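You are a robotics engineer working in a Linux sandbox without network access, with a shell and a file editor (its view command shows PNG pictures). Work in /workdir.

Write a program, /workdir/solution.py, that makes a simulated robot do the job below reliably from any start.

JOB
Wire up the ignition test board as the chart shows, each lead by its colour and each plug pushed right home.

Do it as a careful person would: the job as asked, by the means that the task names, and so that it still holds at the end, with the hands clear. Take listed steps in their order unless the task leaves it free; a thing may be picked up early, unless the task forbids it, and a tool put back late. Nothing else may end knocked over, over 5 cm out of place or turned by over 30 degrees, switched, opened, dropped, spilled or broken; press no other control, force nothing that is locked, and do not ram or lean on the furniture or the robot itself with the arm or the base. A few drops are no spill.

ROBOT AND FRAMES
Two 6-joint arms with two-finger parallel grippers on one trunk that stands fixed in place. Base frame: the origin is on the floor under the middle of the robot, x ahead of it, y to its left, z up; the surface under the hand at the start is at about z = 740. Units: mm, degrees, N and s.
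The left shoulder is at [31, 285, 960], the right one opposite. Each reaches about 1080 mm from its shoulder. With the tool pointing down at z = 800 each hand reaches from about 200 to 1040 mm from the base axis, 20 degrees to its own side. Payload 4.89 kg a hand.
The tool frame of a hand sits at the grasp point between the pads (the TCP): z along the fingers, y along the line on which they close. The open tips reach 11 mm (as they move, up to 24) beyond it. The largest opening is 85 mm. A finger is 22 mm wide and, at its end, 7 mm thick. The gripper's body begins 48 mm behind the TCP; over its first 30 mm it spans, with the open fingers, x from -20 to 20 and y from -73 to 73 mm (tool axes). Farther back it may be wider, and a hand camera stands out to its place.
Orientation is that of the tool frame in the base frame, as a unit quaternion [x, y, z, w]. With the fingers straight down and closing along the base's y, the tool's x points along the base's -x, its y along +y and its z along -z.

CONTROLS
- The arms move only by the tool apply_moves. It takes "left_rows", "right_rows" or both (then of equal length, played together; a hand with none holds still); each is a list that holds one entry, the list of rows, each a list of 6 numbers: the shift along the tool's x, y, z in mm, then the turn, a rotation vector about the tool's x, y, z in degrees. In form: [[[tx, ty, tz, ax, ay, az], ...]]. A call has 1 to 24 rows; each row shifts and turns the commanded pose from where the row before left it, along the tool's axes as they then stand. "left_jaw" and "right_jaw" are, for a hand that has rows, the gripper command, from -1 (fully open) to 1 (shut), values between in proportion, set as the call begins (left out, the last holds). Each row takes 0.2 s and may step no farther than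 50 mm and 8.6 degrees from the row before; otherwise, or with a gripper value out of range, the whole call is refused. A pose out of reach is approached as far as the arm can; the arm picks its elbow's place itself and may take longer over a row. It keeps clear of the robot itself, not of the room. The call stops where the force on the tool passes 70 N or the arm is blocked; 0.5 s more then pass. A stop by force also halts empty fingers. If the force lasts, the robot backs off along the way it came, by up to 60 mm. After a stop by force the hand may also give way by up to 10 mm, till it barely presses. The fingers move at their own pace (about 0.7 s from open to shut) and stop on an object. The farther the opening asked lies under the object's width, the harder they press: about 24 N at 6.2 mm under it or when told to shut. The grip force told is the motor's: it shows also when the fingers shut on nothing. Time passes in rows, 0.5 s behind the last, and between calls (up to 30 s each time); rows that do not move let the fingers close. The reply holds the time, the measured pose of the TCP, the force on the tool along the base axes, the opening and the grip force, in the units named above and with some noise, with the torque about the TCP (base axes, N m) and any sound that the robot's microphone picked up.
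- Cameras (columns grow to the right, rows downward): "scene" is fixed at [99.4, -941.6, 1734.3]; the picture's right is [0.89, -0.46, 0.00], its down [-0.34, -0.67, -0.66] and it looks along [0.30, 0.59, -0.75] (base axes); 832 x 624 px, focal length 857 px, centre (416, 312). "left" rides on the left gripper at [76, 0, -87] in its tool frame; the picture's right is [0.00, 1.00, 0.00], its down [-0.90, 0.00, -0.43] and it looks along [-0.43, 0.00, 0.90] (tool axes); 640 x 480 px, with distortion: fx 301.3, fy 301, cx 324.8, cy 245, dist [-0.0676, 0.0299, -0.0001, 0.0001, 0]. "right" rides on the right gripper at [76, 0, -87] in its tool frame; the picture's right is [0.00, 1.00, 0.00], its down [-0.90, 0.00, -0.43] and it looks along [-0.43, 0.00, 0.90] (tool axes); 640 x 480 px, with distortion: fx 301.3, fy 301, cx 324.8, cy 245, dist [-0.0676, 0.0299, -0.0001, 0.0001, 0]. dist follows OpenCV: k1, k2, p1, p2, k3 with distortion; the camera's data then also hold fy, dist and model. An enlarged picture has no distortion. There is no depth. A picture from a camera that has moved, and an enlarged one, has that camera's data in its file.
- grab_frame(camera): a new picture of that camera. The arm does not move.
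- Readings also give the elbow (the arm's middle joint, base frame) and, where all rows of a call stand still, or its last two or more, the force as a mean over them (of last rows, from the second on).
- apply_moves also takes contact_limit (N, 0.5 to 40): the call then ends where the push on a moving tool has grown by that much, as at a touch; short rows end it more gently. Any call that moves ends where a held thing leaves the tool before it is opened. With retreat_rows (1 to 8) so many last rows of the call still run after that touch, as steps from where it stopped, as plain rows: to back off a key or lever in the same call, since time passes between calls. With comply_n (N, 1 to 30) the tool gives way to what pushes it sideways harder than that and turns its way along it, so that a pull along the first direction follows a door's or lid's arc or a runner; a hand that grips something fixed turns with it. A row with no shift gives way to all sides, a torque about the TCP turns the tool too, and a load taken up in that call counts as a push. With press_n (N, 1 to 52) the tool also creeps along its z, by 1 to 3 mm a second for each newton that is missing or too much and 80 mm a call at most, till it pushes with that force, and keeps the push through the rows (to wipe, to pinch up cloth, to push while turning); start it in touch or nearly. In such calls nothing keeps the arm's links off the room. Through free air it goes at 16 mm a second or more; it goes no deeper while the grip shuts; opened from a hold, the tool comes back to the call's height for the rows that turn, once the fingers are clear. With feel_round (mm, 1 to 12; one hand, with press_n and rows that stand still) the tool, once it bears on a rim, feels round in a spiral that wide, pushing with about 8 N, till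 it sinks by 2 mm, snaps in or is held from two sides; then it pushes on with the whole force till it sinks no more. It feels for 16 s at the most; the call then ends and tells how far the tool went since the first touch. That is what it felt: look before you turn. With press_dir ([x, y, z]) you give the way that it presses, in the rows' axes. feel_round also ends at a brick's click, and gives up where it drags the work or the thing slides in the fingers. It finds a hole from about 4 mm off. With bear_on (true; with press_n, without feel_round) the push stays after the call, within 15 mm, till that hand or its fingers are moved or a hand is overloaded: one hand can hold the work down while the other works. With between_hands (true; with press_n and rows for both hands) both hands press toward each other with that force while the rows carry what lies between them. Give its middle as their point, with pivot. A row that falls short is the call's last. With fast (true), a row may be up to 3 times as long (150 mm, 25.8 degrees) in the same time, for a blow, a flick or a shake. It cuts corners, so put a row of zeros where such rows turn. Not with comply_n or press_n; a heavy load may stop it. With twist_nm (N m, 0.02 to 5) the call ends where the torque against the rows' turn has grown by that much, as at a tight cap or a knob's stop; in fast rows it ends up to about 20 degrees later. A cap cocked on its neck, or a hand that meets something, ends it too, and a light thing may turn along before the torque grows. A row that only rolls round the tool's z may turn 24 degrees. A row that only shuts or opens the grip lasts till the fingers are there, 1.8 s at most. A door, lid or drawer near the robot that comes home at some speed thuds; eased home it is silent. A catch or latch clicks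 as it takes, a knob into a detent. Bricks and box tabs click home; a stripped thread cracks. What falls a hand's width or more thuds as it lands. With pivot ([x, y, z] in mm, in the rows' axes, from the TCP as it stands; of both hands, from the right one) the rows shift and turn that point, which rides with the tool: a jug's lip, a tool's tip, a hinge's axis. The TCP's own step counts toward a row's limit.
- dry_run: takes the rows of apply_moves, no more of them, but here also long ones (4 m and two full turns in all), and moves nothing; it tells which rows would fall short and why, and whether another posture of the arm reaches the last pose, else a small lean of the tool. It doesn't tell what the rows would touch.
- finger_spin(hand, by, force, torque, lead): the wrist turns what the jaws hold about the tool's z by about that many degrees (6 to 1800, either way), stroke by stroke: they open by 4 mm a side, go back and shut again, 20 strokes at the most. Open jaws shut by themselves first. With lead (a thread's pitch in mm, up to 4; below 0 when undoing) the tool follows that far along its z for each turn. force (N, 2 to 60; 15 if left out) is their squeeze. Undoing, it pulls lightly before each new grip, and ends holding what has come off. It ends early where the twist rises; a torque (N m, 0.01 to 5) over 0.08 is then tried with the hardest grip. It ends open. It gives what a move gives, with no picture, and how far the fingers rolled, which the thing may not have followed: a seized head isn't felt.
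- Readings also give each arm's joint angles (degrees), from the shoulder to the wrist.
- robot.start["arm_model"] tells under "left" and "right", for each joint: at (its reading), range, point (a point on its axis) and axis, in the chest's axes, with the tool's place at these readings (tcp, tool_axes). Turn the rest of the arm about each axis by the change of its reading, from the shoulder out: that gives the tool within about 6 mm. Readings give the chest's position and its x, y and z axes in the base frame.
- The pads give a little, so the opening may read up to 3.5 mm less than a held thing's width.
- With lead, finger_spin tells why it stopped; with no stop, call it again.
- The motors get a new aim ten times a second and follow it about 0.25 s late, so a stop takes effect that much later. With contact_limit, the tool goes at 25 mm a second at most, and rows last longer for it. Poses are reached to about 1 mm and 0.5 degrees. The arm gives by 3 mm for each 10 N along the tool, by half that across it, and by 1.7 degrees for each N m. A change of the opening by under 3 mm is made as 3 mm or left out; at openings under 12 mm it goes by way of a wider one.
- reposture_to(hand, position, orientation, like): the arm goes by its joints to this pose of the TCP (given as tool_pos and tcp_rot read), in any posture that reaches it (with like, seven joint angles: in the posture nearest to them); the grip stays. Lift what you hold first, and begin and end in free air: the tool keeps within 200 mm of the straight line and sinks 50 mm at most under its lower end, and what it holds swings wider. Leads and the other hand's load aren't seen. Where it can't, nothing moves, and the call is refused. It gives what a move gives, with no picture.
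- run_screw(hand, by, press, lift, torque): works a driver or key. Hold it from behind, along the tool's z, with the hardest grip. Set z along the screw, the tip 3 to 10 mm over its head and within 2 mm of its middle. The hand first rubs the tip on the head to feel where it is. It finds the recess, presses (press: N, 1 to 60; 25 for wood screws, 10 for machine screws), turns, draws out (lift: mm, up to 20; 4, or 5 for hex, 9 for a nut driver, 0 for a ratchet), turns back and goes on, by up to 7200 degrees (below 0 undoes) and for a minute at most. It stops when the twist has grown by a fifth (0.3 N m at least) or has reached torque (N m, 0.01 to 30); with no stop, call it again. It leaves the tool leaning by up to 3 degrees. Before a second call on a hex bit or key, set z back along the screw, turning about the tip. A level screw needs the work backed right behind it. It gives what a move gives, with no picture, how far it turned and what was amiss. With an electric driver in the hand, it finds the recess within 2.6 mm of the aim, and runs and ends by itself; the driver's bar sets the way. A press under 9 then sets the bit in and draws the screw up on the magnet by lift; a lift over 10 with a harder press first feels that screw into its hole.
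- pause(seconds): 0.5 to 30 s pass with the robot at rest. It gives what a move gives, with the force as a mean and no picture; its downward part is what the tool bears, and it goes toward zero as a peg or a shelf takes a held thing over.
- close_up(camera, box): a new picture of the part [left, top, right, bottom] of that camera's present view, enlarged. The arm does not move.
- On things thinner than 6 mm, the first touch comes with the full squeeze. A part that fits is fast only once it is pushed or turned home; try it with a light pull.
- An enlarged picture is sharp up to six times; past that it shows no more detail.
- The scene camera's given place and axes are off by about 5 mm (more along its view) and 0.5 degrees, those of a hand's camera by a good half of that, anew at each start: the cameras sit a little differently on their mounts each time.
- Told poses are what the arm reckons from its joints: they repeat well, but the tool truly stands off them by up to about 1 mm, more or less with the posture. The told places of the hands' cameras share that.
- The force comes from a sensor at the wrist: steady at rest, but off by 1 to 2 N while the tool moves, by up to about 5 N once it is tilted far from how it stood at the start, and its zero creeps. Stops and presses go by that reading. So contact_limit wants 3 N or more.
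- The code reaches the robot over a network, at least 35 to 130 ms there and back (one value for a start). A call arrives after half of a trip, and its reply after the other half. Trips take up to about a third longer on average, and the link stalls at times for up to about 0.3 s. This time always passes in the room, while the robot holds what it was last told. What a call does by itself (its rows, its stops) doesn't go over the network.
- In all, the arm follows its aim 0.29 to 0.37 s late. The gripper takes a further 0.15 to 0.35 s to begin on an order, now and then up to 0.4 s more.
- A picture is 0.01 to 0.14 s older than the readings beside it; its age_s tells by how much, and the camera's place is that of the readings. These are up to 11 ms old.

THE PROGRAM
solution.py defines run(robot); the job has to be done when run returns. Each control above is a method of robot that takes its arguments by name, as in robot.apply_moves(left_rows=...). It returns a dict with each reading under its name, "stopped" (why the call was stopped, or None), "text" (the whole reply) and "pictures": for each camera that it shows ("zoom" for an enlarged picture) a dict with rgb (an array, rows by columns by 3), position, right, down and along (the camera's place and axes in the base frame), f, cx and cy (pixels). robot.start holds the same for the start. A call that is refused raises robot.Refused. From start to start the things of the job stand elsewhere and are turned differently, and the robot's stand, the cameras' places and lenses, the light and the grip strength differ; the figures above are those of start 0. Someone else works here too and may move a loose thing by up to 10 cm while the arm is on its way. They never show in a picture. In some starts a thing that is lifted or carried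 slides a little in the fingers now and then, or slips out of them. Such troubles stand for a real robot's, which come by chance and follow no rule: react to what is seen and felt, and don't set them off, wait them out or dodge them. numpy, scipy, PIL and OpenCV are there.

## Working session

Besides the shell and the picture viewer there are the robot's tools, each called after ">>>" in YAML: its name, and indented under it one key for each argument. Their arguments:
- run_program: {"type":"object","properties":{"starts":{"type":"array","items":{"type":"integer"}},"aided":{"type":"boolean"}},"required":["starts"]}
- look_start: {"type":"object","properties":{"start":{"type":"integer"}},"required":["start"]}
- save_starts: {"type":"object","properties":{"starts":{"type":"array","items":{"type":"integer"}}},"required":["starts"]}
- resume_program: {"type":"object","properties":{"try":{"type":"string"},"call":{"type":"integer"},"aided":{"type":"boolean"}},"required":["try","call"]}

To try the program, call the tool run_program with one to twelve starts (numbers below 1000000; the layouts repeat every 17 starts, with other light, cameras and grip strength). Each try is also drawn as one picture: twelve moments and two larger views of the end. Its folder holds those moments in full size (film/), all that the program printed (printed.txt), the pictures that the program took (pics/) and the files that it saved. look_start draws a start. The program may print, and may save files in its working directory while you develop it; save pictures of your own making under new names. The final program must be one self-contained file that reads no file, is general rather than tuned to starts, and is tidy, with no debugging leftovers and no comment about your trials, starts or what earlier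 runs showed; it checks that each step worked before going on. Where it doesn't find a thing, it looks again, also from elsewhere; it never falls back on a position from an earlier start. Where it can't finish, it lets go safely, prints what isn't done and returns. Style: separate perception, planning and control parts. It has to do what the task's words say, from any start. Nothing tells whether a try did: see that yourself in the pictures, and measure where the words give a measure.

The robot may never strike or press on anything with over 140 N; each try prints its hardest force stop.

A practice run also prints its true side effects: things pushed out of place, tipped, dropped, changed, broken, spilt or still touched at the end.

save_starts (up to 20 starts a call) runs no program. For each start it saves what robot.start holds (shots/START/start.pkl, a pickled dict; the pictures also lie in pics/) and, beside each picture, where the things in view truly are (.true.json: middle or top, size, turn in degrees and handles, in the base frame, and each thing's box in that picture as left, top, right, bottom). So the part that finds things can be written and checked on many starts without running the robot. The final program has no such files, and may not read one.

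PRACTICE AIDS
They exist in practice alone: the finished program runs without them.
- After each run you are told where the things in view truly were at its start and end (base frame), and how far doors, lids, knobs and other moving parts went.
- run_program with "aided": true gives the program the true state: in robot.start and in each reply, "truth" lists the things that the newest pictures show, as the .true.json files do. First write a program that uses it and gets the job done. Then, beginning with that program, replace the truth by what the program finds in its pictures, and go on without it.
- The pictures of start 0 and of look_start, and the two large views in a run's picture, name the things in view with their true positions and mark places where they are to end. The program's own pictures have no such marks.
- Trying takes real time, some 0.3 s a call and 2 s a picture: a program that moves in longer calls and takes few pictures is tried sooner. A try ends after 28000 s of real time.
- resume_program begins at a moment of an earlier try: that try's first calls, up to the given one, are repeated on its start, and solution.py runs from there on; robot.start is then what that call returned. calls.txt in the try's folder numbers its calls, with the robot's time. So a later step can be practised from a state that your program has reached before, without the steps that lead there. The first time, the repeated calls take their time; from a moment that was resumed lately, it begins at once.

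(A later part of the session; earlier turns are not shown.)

```bash
cd /workdir && cat src/a_head.py src/g_control.py
```

```text
"""Wire up the ignition test board as its chart shows.

Each plug is taken off the bench with a leaning hand, turned upright, lined up over its socket with
both hand cameras and pushed in until it snaps.  Units: mm, degrees, N.
"""
from collections import Counter
from dataclasses import dataclass, replace
from functools import cache, cached_property, lru_cache
from itertools import chain, islice, product

import cv2
import numpy as np
from scipy import ndimage
from scipy.optimize import least_squares
from scipy.spatial.transform import Rotation

# ======================================================================================
# The job and its parts
# ======================================================================================

# The sockets as labelled, with their distance along the row from its left end.
SOCKETS = {
    "COIL IN": 0.0, "CDI COIL": 85.0, "CDI KEY": 125.0, "CDI PULSE": 165.0, "SWITCH OFF": 240.0,
    "STATOR PULSE": 330.0, "STATOR CHARGE": 370.0, "REGULATOR AC": 460.0, "REGULATOR DC": 500.0,
    "BATTERY PLUS": 605.0,
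}
# The rows of the chart.
WIRING = {
    "yellow": ("CDI COIL", "COIL IN"),
    "black": ("CDI KEY", "SWITCH OFF"),
    "blue": ("STATOR PULSE", "CDI PULSE"),
    "green": ("STATOR CHARGE", "REGULATOR AC"),
    "red": ("REGULATOR DC", "BATTERY PLUS"),
}
BENCH_Z = 740.0
BENCH_TINT = np.array([1.15, 1.0, 0.835], np.float32)   # the wood's colour in white light
SOCKET_Z = BENCH_Z + 44.0
HOLE_R = 2.6

# A plug along its own axis, measured from the middle of the barrel towards the pin.
BARREL_R, BARREL_END, PIN_R, PIN_TIP, CONE_END = 6.0, 12.0, 2.0, 24.0, -22.0
WIRE_R, WIRE_LENGTH = 1.6, 275.0
HOME_DEPTH = 11.0   # how far the pin's tip is under the socket's face when the plug is home

# The gripper in its tool frame.
PAD_TIP, PAD_HALF_WIDTH = 23.7, 11.0
PAD_CORNER = np.array([PAD_HALF_WIDTH, 0.0, PAD_TIP])   # the low one when the fingers lean forward

HANDS = ("left", "right")
UP = np.array([0.0, 0.0, 1.0])


def other(hand):
    return "right" if hand == "left" else "left"


def unit(v):
    v = np.asarray(v, float)
    return v / np.maximum(np.linalg.norm(v, axis=-1, keepdims=True), 1e-9)


def heading(yaw):
    return np.array([np.cos(np.radians(yaw)), np.sin(np.radians(yaw)), 0.0])


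def yaw_of(v):
    return float(np.degrees(np.arctan2(v[1], v[0])))


def turned(v, yaw):
    return Rotation.from_euler("z", yaw, degrees=True).apply(v)


def wrap(angle):
    return (angle + 180.0) % 360.0 - 180.0


def ramp(x, low, high):
    """0 at low, 1 at high, straight between."""
    return np.clip((x - low) / (high - low), 0.0, 1.0)


# ======================================================================================
# Control: moving and looking
# ======================================================================================

class Link:
    """Passes calls to the robot, and keeps its newest readings and the sounds that it has heard."""

    def __init__(self, robot):
        self.robot, self.readings, self.sounds = robot, dict(robot.start), set()

    def call(self, control, **arguments):
        reply = getattr(self.robot, control)(**arguments)
        self.readings.update({key: value for key, value in reply.items() if key.startswith(HANDS)})
        heard = " ".join(line for line in reply["text"].splitlines() if line.startswith("heard"))
        self.sounds |= {sound for sound in ("snap", "pop") if sound in heard}
        return reply


class Hand:
    """Moves one hand and takes its pictures."""

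    def __init__(self, link, name):
        self.name, self.call, self.readings = name, link.call, link.readings
        self.model = ArmModel(link.readings["arm_model"][name], np.array(link.readings["chest position"]))
        self.mount = Mount(np.zeros(3), np.zeros(3), np.ones(3))
        self.pose = Pose(self.position)
        self.resync()
        self.lens = View(link.readings["pictures"][name], name, self.mount)
        self.lens_place = (self.lens.told_position - self.position) @ self.axes
        self.lens_axes = self.axes.T @ self.lens.told_axes

    def read(self, what):
        return np.array(self.readings[f"{self.name}_{what}"], float)

    position = property(lambda self: self.read("tool_pos"))
    axes = property(lambda self: Rotation.from_quat(self.read("tcp_rot")).as_matrix())
    force = property(lambda self: self.read("ft_force"))
    opening = property(lambda self: round(float(self.read("opening")), 1))
    state = property(lambda self: ArmState(self.name, self.pose, self.read("joint angles")[self.model.moving], self.opening))

    def resync(self):
        """Take the measured pose as the commanded one, as the robot does after a stop."""
        self.commanded = self.position, self.axes
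        side, along = self.axes[:, 1], self.axes[:, 2]
        yaw = self.pose.yaw + wrap(yaw_of(side) - 90 - self.pose.yaw)
        self.pose = Pose(self.position, yaw, float(np.degrees(np.arctan2(along @ heading(yaw), -along[2]))))

    def trim(self):
        """At rest in free air, correct what the commanded pose is thought to be, so that errors don't add up."""
        askew = Rotation.from_matrix(self.commanded[1].T @ self.axes).magnitude() > np.radians(0.6)
        self.commanded = self.position, self.axes if askew else self.commanded[1]

    def move(self, waypoints, step=45.0, turn=8.0, opening=None, rest=1, **options):
        """Go through the waypoints and rest for some rows.  Returns why the robot stopped short, or None."""
        poses = interpolate(self.pose, list(waypoints) + [waypoints[-1]] * rest, step, turn)
        if opening is not None:
            options[f"{self.name}_jaw"] = float(np.clip(1 - 2 * opening / 85, -1, 1))
        while poses:
            rows = []
            while poses and len(rows) < 24:
                position, axes = self.commanded
                shift = (poses[0].position - position) @ axes
                spin = Rotation.from_matrix(axes.T @ poses[0].axes).as_rotvec(degrees=True)
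                share = min(1.0, 49 / max(np.linalg.norm(shift), 1), 8.5 / max(np.linalg.norm(spin), 1))
                rows.append([round(float(x), 5) for x in share * np.r_[shift, spin]])
                self.commanded = (position + share * axes @ shift,
                                  axes @ Rotation.from_rotvec(share * spin, degrees=True).as_matrix())
                if share == 1.0:
                    self.pose = poses.pop(0)
            reply = self.call("apply_moves", **{f"{self.name}_rows": [rows]}, **options)
            trouble = reply["stopped"] or next((remark for remark in reply if "out of reach" in remark), None)
            if trouble:
                self.resync()
                return trouble
        return None

    def settle(self, goal, **options):
        """Go to a pose in free air and take out what the arm falls short of it."""
        stopped = self.move([goal], step=12, turn=5, **options)
        for _ in range(2):
            if stopped or np.linalg.norm(goal.position - self.position) < 0.6:
                break
            self.trim()
            stopped = self.move([goal])
        return stopped

    def grip(self, opening):
        return self.move([self.pose], opening=opening, rest=0)

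    def fingers(self, margin):
        balls = finger_balls(self.opening)
        return np.column_stack([balls[:, :3] @ self.axes.T + self.position, balls[:, 3] + margin])

    def look(self):
        view = View(self.call("grab_frame", camera=self.name)["pictures"][self.name], self.name, self.mount)
        view.hide(self.fingers(2))
        return view

    def camera(self):
        """The camera's model as the hand now stands."""
        self.lens.told_position, self.lens.told_axes = self.position + self.axes @ self.lens_place, self.axes @ self.lens_axes
        self.lens.use_mount(self.mount.shift, self.mount.turn)
        return self.lens

    def sees(self, target):
        lens = self.camera()
        sight = unit(target - lens.position)
        fingers = self.fingers(6)
        past = np.linalg.norm(np.cross(fingers[:, :3] - lens.position, sight), axis=1) > fingers[:, 3]
        return lens.shows(lens.project(target), 25) and past.all()

    def look_closely(self, target, radius):
        """An enlarged picture of what lies within radius of the target."""
        lens = self.camera()
        half = np.clip(radius * lens.pixels_per_mm(target), 40, 220) * np.array([4 / 3, 1])
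        middle = np.clip(lens.project(target), half, lens.size - half)
        box = [int(round(x)) for x in np.r_[middle - half, middle + half]]
        return View(self.call("close_up", camera=self.name, box=box)["pictures"]["zoom"], self.name, self.mount)


class Robot:
    """The two hands, and moves that keep them clear of each other."""

    def __init__(self, robot):
        link = Link(robot)
        self.sounds = link.sounds
        self.hands = {name: Hand(link, name) for name in HANDS}
        self.room = Room(np.array([hand.model.points[0] for hand in self.hands.values()]))
        self.router = Router({name: hand.model for name, hand in self.hands.items()}, self.room)
        self.parked = {name: ArmState(name, parking_pose(name), hand.model.joints_for(parking_pose(name)), GRASP_OPENING)
                       for name, hand in self.hands.items()}

    def partner(self, hand):
        return self.hands[other(hand.name)]

    def nearest_first(self, place):
        return [self.hands[name] for name in hands_for(self.room.board, place)]

    def can_follow(self, hand, waypoints):
        return self.router.follow(hand.state, waypoints, self.router.body(self.partner(hand).state)) is not None

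    def go(self, hand, goal, opening=None):
        """Travel to a pose past the other arm as it stands.  Returns whether the hand got there."""
        state = replace(hand.state, opening=max(hand.opening, opening or 0))
        route = self.router.route(state, goal, self.router.body(self.partner(hand).state))
        if route is None or hand.move(route[0], opening=opening):
            return False
        hand.trim()
        return np.linalg.norm(hand.position - goal.position) < 8

    def park(self, hand):
        """Take a hand out of the way, by a step aside first if need be.  Returns whether it is there."""
        goal = parking_pose(hand.name)
        if np.linalg.norm(hand.position - goal.position) < 8 or self.go(hand, goal):
            return True
        inward = -np.sign(hand.position[1])
        for shift in ([0, 0, 40], [50, 0, 30], [0, 80 * inward, 30], [60, 100 * inward, 60], [-40, 0, 30]):
            aside = [hand.pose.moved(np.array(shift, float))]
            if self.can_follow(hand, aside) and not hand.move(aside, step=20) and self.go(hand, goal):
                return True
        return False

    def clear_for(self, hand):
        """Park the other hand, and this one first if it stands in its way."""
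        partner = self.partner(hand)
        return self.park(partner) or (self.park(hand) and self.park(partner))

    def go_alone(self, hand, goal, opening=None):
        """Like go, but the other hand makes way if it has to."""
        if self.go(hand, goal, opening):
            return True
        if not self.router.route(self.parked[hand.name], goal, self.router.body(self.parked[other(hand.name)])):
            return False
        return self.clear_for(hand) and (self.go(hand, goal, opening) or (self.park(hand) and self.go(hand, goal, opening)))
```

```bash
cd /workdir && cat src/e_motion.py
```

```text
# ======================================================================================
# Planning: poses, arms and clearance
# ======================================================================================

WRIST = 242.0   # how far behind the TCP the wrist's last two axes meet
CAMERA_PLACE = np.array([76.0, 0.0, -87.0])
CAMERA_CLEAR_VIEW = unit([-0.21, 0.0, 0.98])   # the middle of what the fingers leave free
TRAVEL_Z = BENCH_Z + 230       # over the arches of the leads that are plugged in
LOW_TRAVEL_Z = BENCH_Z + 125   # over the leads that lie before the board


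@dataclass(frozen=True)
class Pose:
    """A tool pose with a level closing line.

    At yaw 0 the camera is on the robot's side; a positive pitch swings the fingers forward."""
    position: np.ndarray
    yaw: float = 0.0
    pitch: float = 0.0

    @cached_property
    def axes(self):
        forward, sin, cos = heading(self.yaw), np.sin(np.radians(self.pitch)), np.cos(np.radians(self.pitch))
        return np.column_stack([-cos * forward - sin * UP, heading(self.yaw + 90), sin * forward - cos * UP])

    def moved(self, shift):
        return replace(self, position=self.position + shift)

    def at_height(self, z):
        return replace(self, position=np.r_[self.position[:2], z])


def pose_with(tool_point, place, yaw, pitch):
    """The pose that puts a point given in the tool frame at a place in the room."""
    return Pose(place - Pose(place, yaw, pitch).axes @ tool_point, yaw, pitch)


def pose_looking_at(target, distance, yaw, pitch):
    return pose_with(CAMERA_PLACE + distance * CAMERA_CLEAR_VIEW, target, yaw, pitch)


def interpolate(start, waypoints, step, turn):
    """Evenly spaced poses from start through the waypoints."""
    poses = []
    for goal in waypoints:
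        shift, yaw, pitch = goal.position - start.position, goal.yaw - start.yaw, goal.pitch - start.pitch
        count = int(np.ceil(max(np.linalg.norm(shift) / step, np.hypot(yaw, pitch) / turn, 1) - 1e-6))
        poses += [Pose(start.position + t * shift, start.yaw + t * yaw, start.pitch + t * pitch)
                  for t in np.arange(1, count + 1) / count]
        start = goal
    return poses


class ArmModel:
    """Forward and inverse kinematics from the robot's own description of an arm."""

    def __init__(self, model, chest):
        self.moving = [i for i, axis in enumerate(model["axis"]) if np.any(axis)]
        self.rest = np.array(model["at"])[self.moving]
        self.limits = np.array(model["range"])[self.moving]
        self.points = np.array(model["point"])[self.moving] + chest
        self.joint_axes = unit(np.array(model["axis"])[self.moving])
        self.tcp, self.tool = np.array(model["tcp"]) + chest, np.array(model["tool_axes"]).T

    def forward(self, joints):
        """The TCP, the tool's axes, and a point and the direction of each joint's axis."""
        turns = Rotation.from_rotvec(self.joint_axes * (joints - self.rest)[:, None], degrees=True).as_matrix()
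        rotation, shift, points, axes = np.eye(3), np.zeros(3), [], []
        for point, axis, turn in zip(self.points, self.joint_axes, turns):
            points.append(rotation @ point + shift)
            axes.append(rotation @ axis)
            rotation = rotation @ turn
            shift = points[-1] - rotation @ point
        return rotation @ self.tcp + shift, rotation @ self.tool, np.array(points), np.array(axes)

    def inverse(self, pose, joints):
        """Joint angles close to the given ones that reach the pose, or None."""
        start, goal_axes = joints, pose.axes
        for _ in range(8):
            tcp, tool, points, axes = self.forward(joints)
            error = np.r_[(pose.position - tcp) / 300, 0.5 * np.cross(tool.T, goal_axes.T).sum(0)]
            if np.linalg.norm(error) < 5e-3:
                return joints if np.abs(joints - start).max() < 30 else None
            jacobian = np.vstack([np.cross(axes, tcp - points).T / 300, axes.T])
            joints = joints + np.degrees(np.linalg.solve(jacobian.T @ jacobian + 1e-4 * np.eye(6), jacobian.T @ error))
        return None

    def joints_for(self, pose):
        """The joint angles for an upright pose in the posture that the arm starts in."""
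        joints = self.rest
        for step in interpolate(Pose(self.tcp), [pose], 30, 12):
            joints = self.inverse(step, joints)
        return joints

    def joint_slack(self, joints):
        """How many degrees the joints are from their ends, from a folded or straight elbow and a straight wrist."""
        return min((joints - self.limits[:, 0]).min() - 3, (self.limits[:, 1] - joints).min() - 3,
                   joints[2] - 20, 157 - joints[2], abs(joints[4]) - 12, 168 - abs(joints[4]))

    def balls(self, joints):
        """Balls (x, y, z, radius) that cover the shoulder, the upper arm, the forearm and the wrist."""
        tcp, tool, points, axes = self.forward(joints)
        elbow = points[2] - axes[1] * ((points[2] - points[1]) @ axes[1])
        parts = ((points[1::-1], 75), (np.linspace(points[1], elbow, 9), 60), (np.linspace(points[2], points[3], 6), 60),
                 ([points[4], tcp - WRIST * tool[:, 2]], 61))
        return [np.column_stack([centres, np.full(len(centres), radius)]) for centres, radius in parts]


@cache
def finger_balls(opening):
    """Balls that cover the two fingers and their links, in the tool frame."""
    inner = opening / 2
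    tip = PAD_TIP - 13 * (opening / 85) ** 2.2
    one = [(x, inner + 4, tip - 4, 4) for x in (-7, 0, 7)]
    one += [(x, inner + 7, tip - back, 7) for x in (-4.5, 4.5) for back in (12, 21, 30)]
    one += [(x, inner + out, tip - back, 9) for x in (-5, 5) for out, back in ((17, 35), (24, 40), (33, 49))]
    one += [(0, 0.5 * inner + 42, -44, 11), (0, 0.2 * inner + 54, -66, 12)]
    one += [(x, 0.5 * inner + 18, -38, 12) for x in (-8, 8)]
    one = np.array(one, float)
    return np.vstack([one, one * [1, -1, 1, 1]])


HAND_BALLS = np.array([(0, -22, -66, 24), (0, 22, -66, 24), (0, 0, -105, 40), (0, 0, -145, 44), (0, 0, -190, 46),
                       (45, 0, -112, 20), (80, 0, -100, 27)], float)


def placed(balls, pose):
    return np.column_stack([balls[:, :3] @ pose.axes.T + pose.position, balls[:, 3]])


def hand_balls(pose, opening):
    return placed(np.vstack([HAND_BALLS, finger_balls(opening)]), pose)


# The board's plate, its socket blocks and its parts: from and to along the row, front to back, and top.
BOARD_BOXES = np.array([
    (-58, 678, -36, 104, -31), (-20, 20, -27, 13, 0), (65, 185, -27, 13, 0), (220, 260, -27, 13, 0),
    (310, 390, -27, 13, 0), (440, 520, -27, 13, 0), (585, 625, -27, 13, 0),
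    (-36, 36, 18, 92, 0), (80, 170, 13, 74, -4), (222, 258, 18, 56, 8), (310, 390, 13, 92, -6),
    (450, 510, 13, 72, -2), (558, 652, 15, 72, 30)], float)
BENCH_FRONT = -290.0
CHART_FOOT, CHART_LEAN = 100.0, np.radians(25)   # nothing is moved behind this slope


class Room:
    """What the arms must keep clear of."""

    def __init__(self, arm_bases):
        self.arm_bases = arm_bases
        self.board = None
        self.plugged = {}    # socket name: colour
        self.phantoms = []   # what looked like a plug from afar, but not from close by
        self.tried = {"grasp": [], "pinch": []}   # places where a lead was reached for
        self.mishaps = Counter()                  # by socket, hand and yaw: how often a plug didn't go in

    def empty_sockets(self, colour):
        return [name for name in WIRING[colour] if name not in self.plugged]

    def times_tried(self, kind, place):
        return sum(np.linalg.norm(earlier - place) < 9 for earlier in self.tried[kind])

    def is_phantom(self, colour, place):
        return any(p.colour == colour and np.linalg.norm((p.centre - place)[:2]) < 15 for p in self.phantoms)

    def is_on_bench(self, place):
        return place[2] < BENCH_Z + 28 and self.board.local(place)[1] < BOARD_BOXES[0, 2]

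    def doubt(self, colour, place):
        """How much less a plug's score counts at this place."""
        return 0.3 * self.is_phantom(colour, place) + 0.15 * (not self.is_on_bench(place))

    def may_hold_loose_plug(self, colour, points):
        """Whether each point is near the board, outside its parts and away from that lead's plugged end."""
        u, v, _ = self.board.local(points).T
        free = self.clearance(np.column_stack([points, np.zeros(len(points))])) > 1
        for name in WIRING[colour]:
            free &= (np.hypot(u - SOCKETS[name], v) > 22) | (name not in self.plugged)
        return free & (u > -270) & (u < 870) & (v > BENCH_FRONT + 14) & (points[:, 2] < BENCH_Z + 110)

    def clearance(self, balls):
        """The gap from each ball to the board, its plugs and the chart."""
        if self.board is None:
            return balls[:, 2] - balls[:, 3] - (BENCH_Z + 150)
        u, v, z = self.board.local(balls[:, :3]).T
        boxes = np.vstack([BOARD_BOXES] + [(SOCKETS[s] - 6, SOCKETS[s] + 6, -6, 6, 45) for s in self.plugged]).T[..., None]
        outside = np.array([np.maximum(boxes[0] - u, u - boxes[1]), np.maximum(boxes[2] - v, v - boxes[3]), z - boxes[4]])
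        to_boxes = np.linalg.norm(np.maximum(outside, 0), axis=0) + np.minimum(outside.max(0), 0)
        to_chart = (CHART_FOOT - v) * np.cos(CHART_LEAN) + (balls[:, 2] - BENCH_Z) * np.sin(CHART_LEAN)
        return np.minimum(to_boxes.min(0), to_chart) - balls[:, 3]

    def elbow_room(self, pose):
        """A quick guess at how much nearer to an arm's base the wrist could be."""
        wrist = pose.position - WRIST * pose.axes[:, 2]
        return np.linalg.norm((self.arm_bases - wrist)[:, :2], axis=1).min() - 298

    def hand_gap(self, pose, opening):
        """The hand's least gap to the board, the chart and (but for the fingers) the bench."""
        hand, fingers = placed(HAND_BALLS, pose), placed(finger_balls(opening), pose)
        gaps = self.clearance(np.vstack([hand + [0, 0, 0, 5], fingers]))
        return min(gaps.min(), (hand[:, 2] - hand[:, 3]).min() - BENCH_Z - 5)

    def gripping_gap(self, pose, opening):
        """The same for a hand that is lowered by feel, so that its fingertips may meet a top."""
        return self.hand_gap(pose.moved(2 * UP), opening)


def gap_between(balls, others):
    if not len(others):
        return np.inf
    return (np.linalg.norm(balls[:, None, :3] - others[:, :3], axis=2) - balls[:, 3:] - others[:, 3]).min()


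@dataclass(frozen=True)
class ArmState:
    hand: str
    pose: Pose
    joints: np.ndarray
    opening: float


class Router:
    """Finds ways for one arm that keep it clear of the room, of itself and of the other arm."""

    def __init__(self, models, room):
        self.models, self.room = models, room

    def body(self, state):
        return np.vstack(self.models[state.hand].balls(state.joints) + [hand_balls(state.pose, state.opening)])

    def slacks(self, state, obstacle):
        """The room to spare in each respect; none should be negative."""
        model, hand = self.models[state.hand], hand_balls(state.pose, state.opening)
        shoulder, upper_arm, forearm, wrist = model.balls(state.joints)
        lower_arm = np.vstack([forearm, wrist])
        return np.array([
            model.joint_slack(state.joints),
            self.room.hand_gap(state.pose, state.opening),
            min(self.room.clearance(lower_arm).min(), (lower_arm[:, 2] - lower_arm[:, 3]).min() - BENCH_Z) - 8,
            gap_between(np.vstack([shoulder, upper_arm, lower_arm, hand]), obstacle) - 22,
            gap_between(hand, shoulder[:1]) - 70,
            gap_between(wrist, upper_arm) - 25,
            np.hypot(wrist[:, 0], wrist[:, 1]).min() - 190])

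    def follow(self, state, waypoints, obstacle=()):
        """The arm's state at the end of the waypoints, or None if the way isn't open.

        An arm that is already too near to something may go on if it gets no nearer."""
        least = np.minimum(self.slacks(state, obstacle) - 0.5, 0)
        for pose in interpolate(state.pose, waypoints, 30, 12):
            state = replace(state, pose=pose, joints=self.models[state.hand].inverse(pose, state.joints))
            if state.joints is None or np.any(self.slacks(state, obstacle) < least):
                return None
        return state

    def ways_up(self, pose):
        """Poses by which a hand may rise from a pose, or come down to it, without sweeping through leads."""
        yield pose.at_height(max(pose.position[2], TRAVEL_Z))
        if self.room.board and pose.position[2] < TRAVEL_Z and self.room.board.local(pose.position)[1] < -90:
            yield pose.at_height(max(pose.position[2], LOW_TRAVEL_Z))

    def route(self, state, goal, obstacle=()):
        """Waypoints to the goal that pass over the leads, and the state there; or None."""
        for up in self.ways_up(state.pose):
            risen = self.follow(state, [up], obstacle)
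            for down in self.ways_up(goal) if risen else ():
                for across in ways_across(up, down):
                    reached = self.follow(risen, across + [down, goal], obstacle)
                    if reached:
                        return [up] + across + [down, goal], reached
        return None


def ways_across(start, goal):
    """Lists of waypoints between two raised poses: straight, higher, or farther from the shoulders."""
    low = [pose for pose in (start, goal) if pose.position[2] < TRAVEL_Z]
    if len(low) != 1:
        yield []
    (x, y, _), yaw = (start.position + goal.position) / 2, (start.yaw + goal.yaw) / 2
    for pose in low:
        yield [Pose(np.array([max(pose.position[0], 340), 0.5 * pose.position[1], TRAVEL_Z]), pose.yaw, 0.5 * pose.pitch)]
    yield [Pose(np.array([max(x, 450), y, TRAVEL_Z + 30]), yaw, 0)]
    yield [Pose(np.r_[max(p.position[0], 450), p.position[1], TRAVEL_Z + 50], p.yaw, 0) for p in (start, goal)]
```

```bash
cd /workdir && cat src/f_plans.py
```

```text
# ======================================================================================
# Planning: grasps, and which plug goes next
# ======================================================================================

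LEANS = (45, 52, 38)      # how far the hand leans back over the wire as it takes a plug, the best first
PLUGGING_YAWS = (0, 15, -15, 30, -30, 45, -45, 60, -60)   # of the hand to the board, the best first
GRASP_OPENING = 26
HOVER = 60                # the height over a grasp from which the hand takes its first close look
STAND_OFF = 55            # how far the open hand draws back from a plug in its socket
TRAIL = 200               # how far from its plugged end a lead's other plug comes to lie, at most
BLOCKED = 10.0            # the cost of what can't be done


def parking_pose(hand):
    return Pose(np.array([380.0, 520.0 if hand == "left" else -520.0, 1030.0]))


def hands_for(board, place):
    """The two hands, first the one on whose half of the board the place is."""
    return HANDS if board.local(place)[0] < 300 else HANDS[::-1]


def survey_poses(target):
    """Poses that look down on a place from the corners of a triangle, with stand-ins for each corner."""
    over, beyond = pose_looking_at(target, 320, 0, -10), pose_looking_at(target, 370, 0, -28)
    return [[over.moved([0, 75, 0]), beyond.moved([0, 90, 0])],
            [pose_looking_at(target, 330, 0, 10), beyond],
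            [over.moved([0, -75, 0]), beyond.moved([0, -90, 0])]]


def grasp_pose(plug, lean):
    """The pads' low corner goes just past the barrel's axis, so that they bear on its rear half."""
    under = unit(plug.axis[2] * plug.axis - UP)
    slope = np.tan(np.radians(lean))
    corner = plug.point(-6.5 + 2.5 * (slope - 1 / slope)) + (BARREL_R - 1) * under
    return pose_with([-PAD_HALF_WIDTH, 0, PAD_TIP], corner, yaw_of(-plug.axis), plug.tilt - lean)


def free_leans(room, plug):
    for lean in LEANS:
        pose = grasp_pose(plug, lean)
        if room.elbow_room(pose) > -10 and room.gripping_gap(pose, GRASP_OPENING) > 2:
            yield lean


def upright_pose(held, tip_place, yaw):
    """The pose that stands a held plug (given in the tool frame) upright with its tip at a place."""
    return pose_with(held.point(PIN_TIP), tip_place, yaw, float(np.degrees(np.arctan2(held.axis[0], held.axis[2]))))


def pressing_pose(socket, yaw):
    """The pose in which the pads' low corners rest on the shoulder of a plug that is home in a socket."""
    return pose_with(PAD_CORNER - [1, 0, 0], socket + (PIN_TIP + BARREL_END - HOME_DEPTH) * UP, yaw, 30)


def stood_off(pose):
    return pose.moved(-STAND_OFF * pose.axes[:, 2])


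def carry_way(board, pose, held, socket, yaw):
    """From a grasp, low over the bench, to just over the socket; the plug is turned upright on the way."""
    centre = held.out_of_frame(pose.position, pose.axes).centre
    rise = max(30, BENCH_Z + (60 if board.local(centre)[1] < -60 else 115) - centre[2])
    front = socket - 45 * heading(yaw)
    before = upright_pose(held, front + 22 * UP, yaw)
    halfway = np.r_[(centre + front)[:2] / 2, max(centre[2] + rise, SOCKET_Z + 46)]
    midway = pose_with(held.centre, halfway, 0.7 * pose.yaw + 0.3 * yaw, 0.4 * before.pitch)
    return [pose.moved(rise * UP), midway, before, upright_pose(held, socket + 18 * UP, yaw)]


def watch_poses(room, hand, socket, holder_yaw):
    """Poses from which a hand's camera sees a held plug from its own side, past the plugs that are in.

    Returns the good ones, and those that look from behind the fingers or through a plug's rising wire."""
    side = 1 if hand == "left" else -1
    good, poor = [], []
    for bearing, elevation in ((20, 35), (30, 35), (8, 35), (38, 45), (0, 50), (-15, 30), (-30, 40)):
        pose = pose_looking_at(socket + 12 * UP, 300, holder_yaw - side * (90 + bearing), 78 - elevation)
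        sight = socket - np.outer(np.arange(16, 200, 4), pose.axes @ CAMERA_CLEAR_VIEW)
        if room.clearance(np.column_stack([sight, np.full(len(sight), BARREL_R + 1)])).min() > 0:
            wires = [np.linalg.norm((sight - room.board.socket(name))[:, :2], axis=1).min() for name in room.plugged]
            (good if bearing >= 0 and min(wires, default=np.inf) > 12 else poor).append(pose)
    return good, poor


@dataclass(frozen=True, eq=False)
class Transfer:
    """Taking a plug to a socket."""
    plug: Plug
    socket: str
    cost: float


@dataclass(frozen=True)
class Shift:
    """Pinching a lead, or hooking it with shut fingers, and taking it elsewhere."""
    plug: Plug
    pinch: Pose
    opening: float
    way: list
    then: Transfer | None
    cost: float


class Strategy:
    """Weighs the ways to go on with one lead.  A cost under 1 means that no trouble is expected."""

    def __init__(self, room, colour, ends, clutter):
        self.room, self.board, self.colour, self.ends, self.clutter = room, room.board, colour, ends, clutter
        self.sockets = room.empty_sockets(colour)

    def crowding(self, pose, opening):
        """The gap from the closing fingers to the other leads."""
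        return min(gap_between(placed(finger_balls(width), pose), self.clutter) for width in (opening, opening - 10))

    def grasp_cost(self, plug):
        lean = next(free_leans(self.room, plug), None)
        if lean is None:
            return BLOCKED
        pose = grasp_pose(plug, lean)
        return (1.6 * ramp(self.crowding(pose, GRASP_OPENING), 2.5, 0) + 0.3 * ramp(self.room.elbow_room(pose), 25, 0)
                + 0.8 * min(self.room.times_tried("grasp", plug.centre), 5))

    def trailing_cost(self, first, second, socket):
        """How badly the second plug will lie once the first is in the socket."""
        place = self.board.socket(socket)
        out = (second.centre - place) * [1, 1, 0]
        distance = np.linalg.norm(out)
        rest = np.r_[(place + out * min(1, TRAIL / distance))[:2], BENCH_Z + BARREL_R]
        along, back, _ = self.board.local(rest) - self.board.local(place)
        wire_side = -np.sign(first.axis @ self.board.axes[:, 0])
        past_hand = np.degrees(np.arctan2(wire_side * along, -back))
        cramped = ramp(self.room.elbow_room(grasp_pose(Plug(self.colour, rest, unit(out)), LEANS[0])), 10, -10)
        return (0.5 * cramped + 1.2 * ramp(back, -125, -85) + 0.9 * ramp(past_hand, 25, -5) + 0.9 * ramp(distance, 175, 110)
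                + 0.3 * ramp(gap_between(np.r_[rest, BARREL_R][None], self.clutter), 25, 5) + 0.001 * distance)

    def transfers(self, plugs=None):
        """All ways to plug in one of the loose ends, the best first."""
        plugs = plugs or [end.plug for end in self.ends]
        options = []
        for plug, second in zip(plugs, plugs[::-1]):
            cost = self.grasp_cost(plug)
            options += [Transfer(plug, name, cost + (self.trailing_cost(plug, second, name) if second is not plug else 0))
                        for name in self.sockets]
        return sorted(options, key=lambda option: option.cost)

    def resting_places(self, end):
        """Other places on the bench for this end's plug, each with the transfer that would follow and its cost."""
        partner = next((e.plug for e in self.ends if e is not end), None)
        plugged = [name for name in WIRING[self.colour] if name not in self.sockets]
        anchor = self.board.socket(plugged[0]) if plugged else partner.centre if partner else end.wire[-1]
        here = self.board.local(end.plug.centre)[0]
        for along in np.arange(max(here - 180, -130), min(here + 180, 735), 30):
            for back in np.arange(-110, -231, -24):
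                place = self.board.place(along, back, BENCH_Z + BARREL_R)
                out = (place - anchor) * [1, 1, 0]
                distance, moved = np.linalg.norm(out), np.linalg.norm(place - end.plug.centre)
                if moved < 30 or not (TRAIL - 40 < distance < TRAIL + 5 if plugged else 230 < distance < 390):
                    continue
                plugs = [Plug(self.colour, place, unit(out))]
                if partner:
                    plugs.append(replace(partner, centre=partner.centre + max(distance - 305, 0) * unit(out)))
                crowded = ramp(gap_between(np.r_[place, BARREL_R][None], self.clutter), 35, 10)
                then = self.transfers(plugs)[0]
                yield plugs[0], then, then.cost + 0.6 * crowded + 0.002 * moved + 0.3 * ramp(back, -150, -110)

    def pinches(self, end):
        """Grips on the plug or its wire: the cost, the pose, the opening and the length that hangs from it."""
        def upright(point, tangent):
            return [pose_with([0, 0, PAD_TIP], np.r_[point[:2], max(point[2] - depth, BENCH_Z)], yaw_of(tangent), 0)
                    for depth in (10, 5, 2) if abs(tangent[2]) < 0.85]

        plug, wire = end.plug, end.wire
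        handles = [(cost, upright(plug.point(along), plug.axis), opening, 0.0) for cost, along, opening in
                   ((0.0, 0, 25), (0.1, 0, 19), (0.15, 13, 19), (0.25, PIN_TIP + 2, 13))]
        handles += [(cost, [grasp_pose(plug, 40)], opening, 0.0) for cost, opening in ((0.1, 25), (0.2, 19))]
        handles += [(0.005 * length, upright(wire[i], unit(wire[i + 2] - wire[i - 2])), 16, length)
                    for i in range(2, min(len(wire) - 2, 30), 2) for length in [i * WIRE_STEP - CONE_END]]
        for cost, poses, opening, length in handles:
            for shallow, pose in enumerate(poses):
                if self.room.elbow_room(pose) > -10 and self.room.gripping_gap(pose, opening) > 2:
                    yield (cost + 0.12 * shallow + 1.5 * ramp(self.crowding(pose, opening), 1, -0.5)
                           + 0.7 * self.room.times_tried("pinch", pose.position)), pose, opening, length
                    break

    def shifts_to(self, end, places, within=np.inf):
        """Ways to take an end to each of the places, holding it within so many mm of its plug."""
        pinches = sorted((pinch for pinch in self.pinches(end) if pinch[3] < within), key=lambda pinch: pinch[0])
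        lift = 75 if end.crossings or gap_between(end.balls[:16], self.clutter) < 4 else 30
        for (pinch_cost, pinch, opening, length), (goal, then, cost) in product(pinches[:7], places):
            swing = wrap(yaw_of(goal.axis) - yaw_of(end.plug.axis))
            place = goal.centre + turned(pinch.position - end.plug.centre, swing)
            place[2] = max(place[2], BENCH_Z + PAD_TIP + 2.5 * bool(pinch.pitch)) + 3
            z = pinch.position[2] + lift
            if not self.room.is_on_bench(end.plug.centre):
                z = max(pinch.position[2] + 30, SOCKET_Z + PAD_TIP + 55 + length)
            for yaw in [pinch.yaw] if pinch.pitch else [pinch.yaw, wrap(pinch.yaw + 180)]:
                start, down = replace(pinch, yaw=yaw), Pose(place, yaw + swing, pinch.pitch)
                if self.room.elbow_room(down) > -5 and np.linalg.norm(place - pinch.position) > 25:
                    yield Shift(end.plug, start, opening, [start.at_height(z), down.at_height(z), down], then,
                                cost + pinch_cost + 0.002 * abs(swing) + 0.0005 * abs(yaw))

    def shifts(self):
        """Ways to lay one of the ends where the next transfer is easier, the best first."""
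        options = [shift for end in self.ends
                   for shift in self.shifts_to(end, sorted(self.resting_places(end), key=lambda place: place[2])[:16])]
        return sorted(options, key=lambda option: option.cost)

    def places_beside(self, end, points):
        """Places for a plug that undo its lead's first crossing; the points are those of the lead that it lies on."""
        first = end.crossings[0]
        pivot = end.course[min(first.along + 55, len(end.course) - 1)]
        arm, spokes = (end.plug.centre - pivot) * [1, 1, 0], (points - pivot) * [1, 1, 0]
        lengths = np.linalg.norm(spokes, axis=1)
        beyond = spokes[(lengths > 45) & (lengths < np.linalg.norm(arm) + 25) & (spokes @ arm > 0)]
        past = max([first.side * wrap(yaw_of(spoke) - yaw_of(arm)) for spoke in beyond] + [0])
        for margin, stretch in product((20, 30, 40, 55), (0.95, 0.8)):
            out = turned(arm, first.side * (past + margin))
            place = np.r_[(pivot + stretch * out)[:2], BENCH_Z + BARREL_R]
            along, back, _ = self.board.local(place)
            if -170 < along < 775 and BENCH_FRONT + 45 < back < -70:
                crowded = ramp(gap_between(np.r_[place, BARREL_R][None], self.clutter), 50, 15)
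                yield Plug(self.colour, place, unit(out)), None, crowded + 0.005 * abs(margin - 40) + 0.95 - stretch

    def uncrossings(self, tangle):
        """Ways to lift an end off one of the leads in the tangle (their ends by colour) and lay it beside that."""
        for end in self.ends:
            if end.crossings and end.crossings[0].on_top and tangle.get(end.crossings[0].colour):
                points = np.vstack([under.balls[:, :3] for under in tangle[end.crossings[0].colour]])
                yield from self.shifts_to(end, list(self.places_beside(end, points)), max(end.crossings[0].along - 25, 1))

    def rakes(self):
        """Ways to drag a wire off the board's front edge, where there is no room to pinch it."""
        back = self.board.axes[:, 1]
        for i, end, pitch in product(range(0, 30, 2), self.ends, (25, 45)):
            if i < len(end.wire) and end.wire[i, 2] < BENCH_Z + 10 and self.board.local(end.wire[i])[1] > -90:
                corner = np.r_[(end.wire[i] + 8 * back)[:2], BENCH_Z]
                hook, drawn = (pose_with(PAD_CORNER, place, self.board.yaw, lean)
                               for place, lean in ((corner, pitch), (corner - 90 * back + UP, 10)))
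                if (self.room.hand_gap(hook, 0) > 1 and self.crowding(hook, 10) > 0
                        and self.room.times_tried("pinch", hook.position) < 2):
                    yield Shift(end.plug, hook, 0, [hook.moved(UP - 10 * back), drawn], None, BLOCKED / 2)


@dataclass(frozen=True)
class Manner:
    """Which hand makes a transfer, how it leans over the plug, and its yaw at the socket."""
    hand: str
    lean: float
    yaw: float


class Reach:
    """Finds the hand that can make a whole transfer or shift while the other one is parked."""

    def __init__(self, router, parked):
        self.router, self.room, self.parked = router, router.room, parked
        self.manner = cache(self.find_manner)

    def arrive(self, hand, pose, opening):
        """The arm's state after it has come down on a pose from its hover, or None."""
        state, obstacle = replace(self.parked[hand], opening=opening), self.router.body(self.parked[other(hand)])
        route = self.router.route(state, pose.moved(HOVER * UP), obstacle)
        return route and self.router.follow(route[1], [pose], obstacle)

    def go_on(self, state, waypoints):
        return state and self.router.follow(state, waypoints, self.router.body(self.parked[other(state.hand)]))

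    def watching_cost(self, state, socket):
        """0 if the other hand can get a good view of the socket past this arm, 1 if only a poor one; else None."""
        watcher, holder = self.parked[other(state.hand)], self.router.body(state)
        for cost, poses in enumerate(watch_poses(self.room, watcher.hand, socket, state.pose.yaw)):
            if any(self.router.route(watcher, pose, holder) for pose in poses):
                return cost
        return None

    def manners(self, transfer, lean):
        """The manners with that lean in which the whole transfer can be made, each with its cost."""
        board = self.room.board
        socket, grasp = board.socket(transfer.socket), grasp_pose(transfer.plug, lean)
        held = transfer.plug.into_frame(grasp.position, grasp.axes)
        holding = [replace(state, opening=2 * BARREL_R) for hand in hands_for(board, socket)
                   for state in [self.arrive(hand, grasp.moved(2 * UP), GRASP_OPENING)] if state]
        for yaw in board.yaw + np.array(PLUGGING_YAWS):
            home = upright_pose(held, socket - HOME_DEPTH * UP, yaw)
            for state in holding if self.room.hand_gap(home, 22) > 0 else ():
                state = self.go_on(state, carry_way(board, grasp, held, socket, yaw))
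                cost = self.watching_cost(state, socket) if self.go_on(state, [home, stood_off(home)]) else None
                if cost is not None:
                    yield cost + 1.5 * self.room.mishaps[transfer.socket, state.hand, yaw], Manner(state.hand, lean, yaw)

    def find_manner(self, transfer):
        for lean in free_leans(self.room, transfer.plug):
            options = []
            for cost, manner in self.manners(transfer, lean):
                if cost == 0:
                    return manner
                options.append((cost, manner))
            if options:
                return min(options, key=lambda option: option[0])[1]
        return None

    def next_move(self, strategy, may_shift):
        """The best transfer that can be made; or, if that promises trouble, a shift.  Returns it with its manner or hand."""
        transfer = next((option for option in strategy.transfers() if option.cost < BLOCKED and self.manner(option)), None)
        cost = transfer.cost if transfer else BLOCKED
        if cost > 1.1 and (may_shift or not transfer):
            shifts = [shift for shift in strategy.shifts() if shift.cost < cost]
            promising = islice((shift for shift in shifts if self.manner(shift.then)), 40)
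            found = self.first_possible(chain(promising, [] if cost < 3 else chain(shifts[:40], strategy.rakes())))
            if found:
                return found
        return transfer, transfer and self.manner(transfer)

    def first_possible(self, shifts):
        """The first of the shifts that a hand can make, with that hand; or None."""
        for shift in shifts:
            for hand in hands_for(self.room.board, shift.pinch.position):
                if self.go_on(self.arrive(hand, shift.pinch.moved(2 * UP), shift.opening), shift.way):
                    return shift, hand
        return None
```

```bash
cd /workdir && cp -r src dev/src017 && cat dev/ed.py dev/build.sh dev/g.sh && ls runs | tail -20 && grep -n "CDI PULSE" -A22 runs/017_start34/log.txt | cut -c1-260 | head -70
```

```text
def edit(f,pairs):
    f='/workdir/'+f; s=open(f).read()
    for a,b in pairs:
        assert a in s,(f,a)
        s=s.replace(a,b)
    open(f,'w').write(s)
def between(f,a,b,new):
    f='/workdir/'+f; s=open(f).read(); i=s.index(a); j=s.index(b,i) if b else len(s)
    open(f,'w').write(s[:i]+new+s[j:])
#!/bin/bash
cd /workdir
if [ "$1" = final ]; then cat src/*.py > solution.py; else cat src/*.py dev/tail.txt > solution.py; fi
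python -c "exec(open('/workdir/solution.py').read())" && wc -l solution.py
#!/bin/bash
# compact story of a run
grep "TRANSFER\|SHIFT\|NOPARK\|STOP\|PHANTOM\|LAY\|INSPECT\|TXT\|PRESS\|AGAIN\|MODE\|Trace\|Error" /workdir/runs/$1/log.txt | grep -v "heard: snap\|TXT stopped" | sed 's/hand out of reach, approached as far as the arm can: row [0-9, ]*(row [0-9]*://; s/stopped in row [0-9]* //; s/; the commanded.*//; s/  */ /g' | cut -c1-125 | awk '{k=$4$5$6; if($5=="->"){printf "   => %s\n",$6} else if(k!=p||$4=="TRANSFER")print; p=k}' | sed ':a;N;$!ba;s/\n   =>/ =>/g'
015_start40
015_start41
015_start42
015_start44
016_start38
016_start39
016_start43
016_start45
016_start46
016_start47
016_start48
016_start49
016_start50
016_start51
017_start34
017_start38
017_start39
017_start41
017_start47
017_start50
102:[255 t355 p80] TRANSFER blue [ 344.1 -241.3    6. ] yaw-97 tilt-0 s0.68 CDI PULSE c0.24 left 45 0
103-[257 t362 p81]   track blue [338.5 -95.7 746.1] yaw-97 tilt1 s0.82 d [-2.  -0.1  0. ]  err[-2.2 -2.7 -0. ] truetilt0
104-[259 t364 p82]   track blue [338.4 -95.4 746.1] yaw-97 tilt1 s0.81 d [-0.   0.3  0. ]  err[-2.3 -2.3 -0. ] truetilt0
105-[263 t368 p83]   track blue [338.5 -95.4 746.1] yaw-97 tilt1 s0.85 d [0. 0. 0.]  err[-2.2 -2.3 -0. ] truetilt0
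106-[265 t371 p83]   pick (array([-3.1,  0. , 24.8]), 45) open 12.5 grip 27.6 z 766.1
107-[273 t385 p85]   held blue [581.5  84.1 826.3] yaw-115 tilt88 s0.62 d [0.4 0.6 0.4] dtip [ 0.1 -0.   0.4]  err[ 0.5 -1.  -0.7] truetilt89
108-[273 t385 p85]   watch True True offs [('left', array([-0.4, -0.3, -0.9])), ('right', array([-1.2, -1. , -0.7]))] 110 43
109-[277 t388 p87]   held blue [581.5  84.1 811.6] yaw-105 tilt89 s0.60 d [ 0.  -0.2 -0.2] dtip [ 0.  -0.1 -0.2]  err[ 0.5 -1.  -1.4] truetilt89
110-[277 t388 p87]   line_up True miss [-0.1 -0.2  3.6]
111-[279 t391 p87]   MODE regrip
112-[283 t394 p89]   held blue [582.1  84.5 801. ] yaw-167 tilt89 s0.44 d [-0.3  0.3 -0.5] dtip [-0.7  0.6 -0.5]  err[ 0.9 -0.6 -2. ] truetilt88
113-[283 t394 p89]   push True False -1.0/1 4.9/8 7.0/9 7.0/2 F [2.4 1.9 2.3]
114-[291 t405 p89]   TXT heard: snap
115-[292 t406 p89]   AGAIN True 8.0/2/o12 8.0/1/o18 8.0/1/o18 8.1/2/o12 7.5/11/o12 6.7/14/o12 4.2/16/o12 3.1/20/o12* 2.8/24/o12 F [ 0.7  4.5 24. ]
116-[297 t411 p91]   standing blue 1.25  err[ 0.5 -1.1 -2. ] truetilt88
117-[299 t417 p91] TRANSFER -> True
118-[299 t417 p91]   stepped {'red': 0, 'black': 0, 'blue': 0} 41
119-[305 t423 p94]   ends yellow [ 267.1 -112.     6.1] yaw-90 tilt-1 s0.49 w41 228<blu | yellow [ -41.  -111.4    6. ] yaw91 tilt-0 s0.36 w41 108<blu
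120-[305 t423 p94]   ends blue [  42.1 -163.8    6.1] yaw165 tilt1 s0.55 w41 55>yel
121-[305 t423 p94]   old  green [ 699.1 -152.5    6.1] yaw-96 tilt-0 s0.65 w41 | green [ 393.3 -114.8    6.1] yaw83 tilt-0 s0.45 w41 8<red
122-[305 t423 p94] TRANSFER blue [  42.1 -163.8    6.1] yaw165 tilt1 s0.55 STATOR PULSE c0.00 right 45 0
123-[308 t435 p95]   track blue [417.5 207.  746.2] yaw163 tilt1 s0.68 d [-0.1  0.4  0. ]  err[-0.3 -1.2  0.1] truetilt1
124-[310 t436 p96]   track blue [417.4 207.  746.2] yaw163 tilt1 s0.73 d [-0.1  0.1  0. ]  err[-0.3 -1.2  0.1] truetilt1
```

```bash
cd /workdir && sed -n 400,428p src/h_job.py && grep -n "def standing_height" -B8 -A22 src/d_leads.py
```

```text
        """If even this lead lies under another, they are twisted together: a shift that parts them, or None."""
        tangle = {name: self.ends[name] for name in sorted(self.covers(colour) | {colour})}
        if len(tangle) == 1 or self.uncrossings == self.MOST_UNCROSSINGS:
            return None
        options = [shift for name in tangle for shift in self.strategy(name).uncrossings(tangle)]
        found = reach.first_possible(sorted(options, key=lambda option: option.cost)[:60])
        self.uncrossings += bool(found)
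        return found

    # ---------------------------------------------------------------- acting

    def step(self):
        """Plug in one more end, or lay a lead better for that."""
        colour = self.next_lead()
        reach = Reach(self.robot.router, self.robot.parked)
        move, how = (self.uncrossing(colour, reach)
                     or reach.next_move(self.strategy(colour), may_shift=self.shifts[colour] < self.MOST_SHIFTS))
        self.steps += 1
        self.idle = 0 if move else self.idle + 1
        self.setbacks[colour] += 1 if move else 2
        if isinstance(move, Shift):
            self.shifts[colour] += move.then is not None
            self.shift(move, self.robot.hands[how])
            self.room.tried["pinch"].append(move.pinch.position)
        elif move:
            self.shifts[colour] = 0
            if self.transfer(move, how):
                self.setbacks[colour] = 0
            else:
238-    """Whether the brass pin stands out where the plug's pose puts it."""
239-    line = plug.point(np.arange(17, 23, 1.8)[:, None])
240-    sides = np.multiply.outer([[1], [-1]], unit(np.cross(plug.axis, plug.centre - view.position)))
241-    likeness = view.likeness(plug.colour, 0.4, plug.centre)
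242-    inner, outer = (view.sample(likeness, line + radius * sides)[..., 1] for radius in (PIN_R - 1, PIN_R + 1))
243-    return np.nan_to_num(inner - outer).mean() > 0.25
244-
245-
246:def standing_height(views, colour, socket):
247-    """How far a plug stands proud of its socket, or None if none of that colour is seen in it."""
248-    heights = np.arange(-2, HOME_DEPTH + 1, 0.25)
249-    offsets = level_grid(np.zeros(3), 1.5, 1.5, 0.75).reshape(-1, 3)
250-    centres = (seated_plug(colour, socket).centre + heights[:, None, None] * UP + offsets).reshape(-1, 3)
251-    scores = plug_scores(views, colour, centres, np.tile(-UP, (len(centres), 1)), 0.8, with_pin=False)
252-    scores = (scores.reshape(len(heights), -1) - 0.03 * (offsets ** 2).sum(1)).max(1)
253-    return float(heights[np.argmax(scores)]) if scores.max() > PLUG_SEEN else None
254-
255-
256-def trace_wire(views, plug, length):
257-    """Points of the wire from a plug onwards, as far as the views bear it out (a beam search)."""
258-    ring = np.arange(10) * np.pi / 5
259-    bends = np.vstack([[0, 0]] + [size * np.column_stack([np.cos(ring), np.sin(ring)]) for size in (0.1, 0.26)])
260-    starts = level_grid(plug.point(CONE_END), 1, 1, 1).reshape(-1, 1, 3)
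261-    paths, ways, gains = starts, np.tile(-plug.axis, (len(starts), 1)), np.zeros((len(starts), 1))
262-    merit = np.zeros(len(starts))
263-    for _ in range(int(length / WIRE_STEP)):
264-        side = unit(np.cross(ways, [0.02, 0.01, 1]))
265-        onward = unit(ways[:, None] + bends[:, :1] * side[:, None] + bends[:, 1:] * np.cross(side, ways)[:, None])
266-        points = paths[:, -1:] + WIRE_STEP * onward
267-        points[..., 2] = np.maximum(points[..., 2], BENCH_Z + WIRE_R)
268-        onward = unit(points - paths[:, -1:])
```

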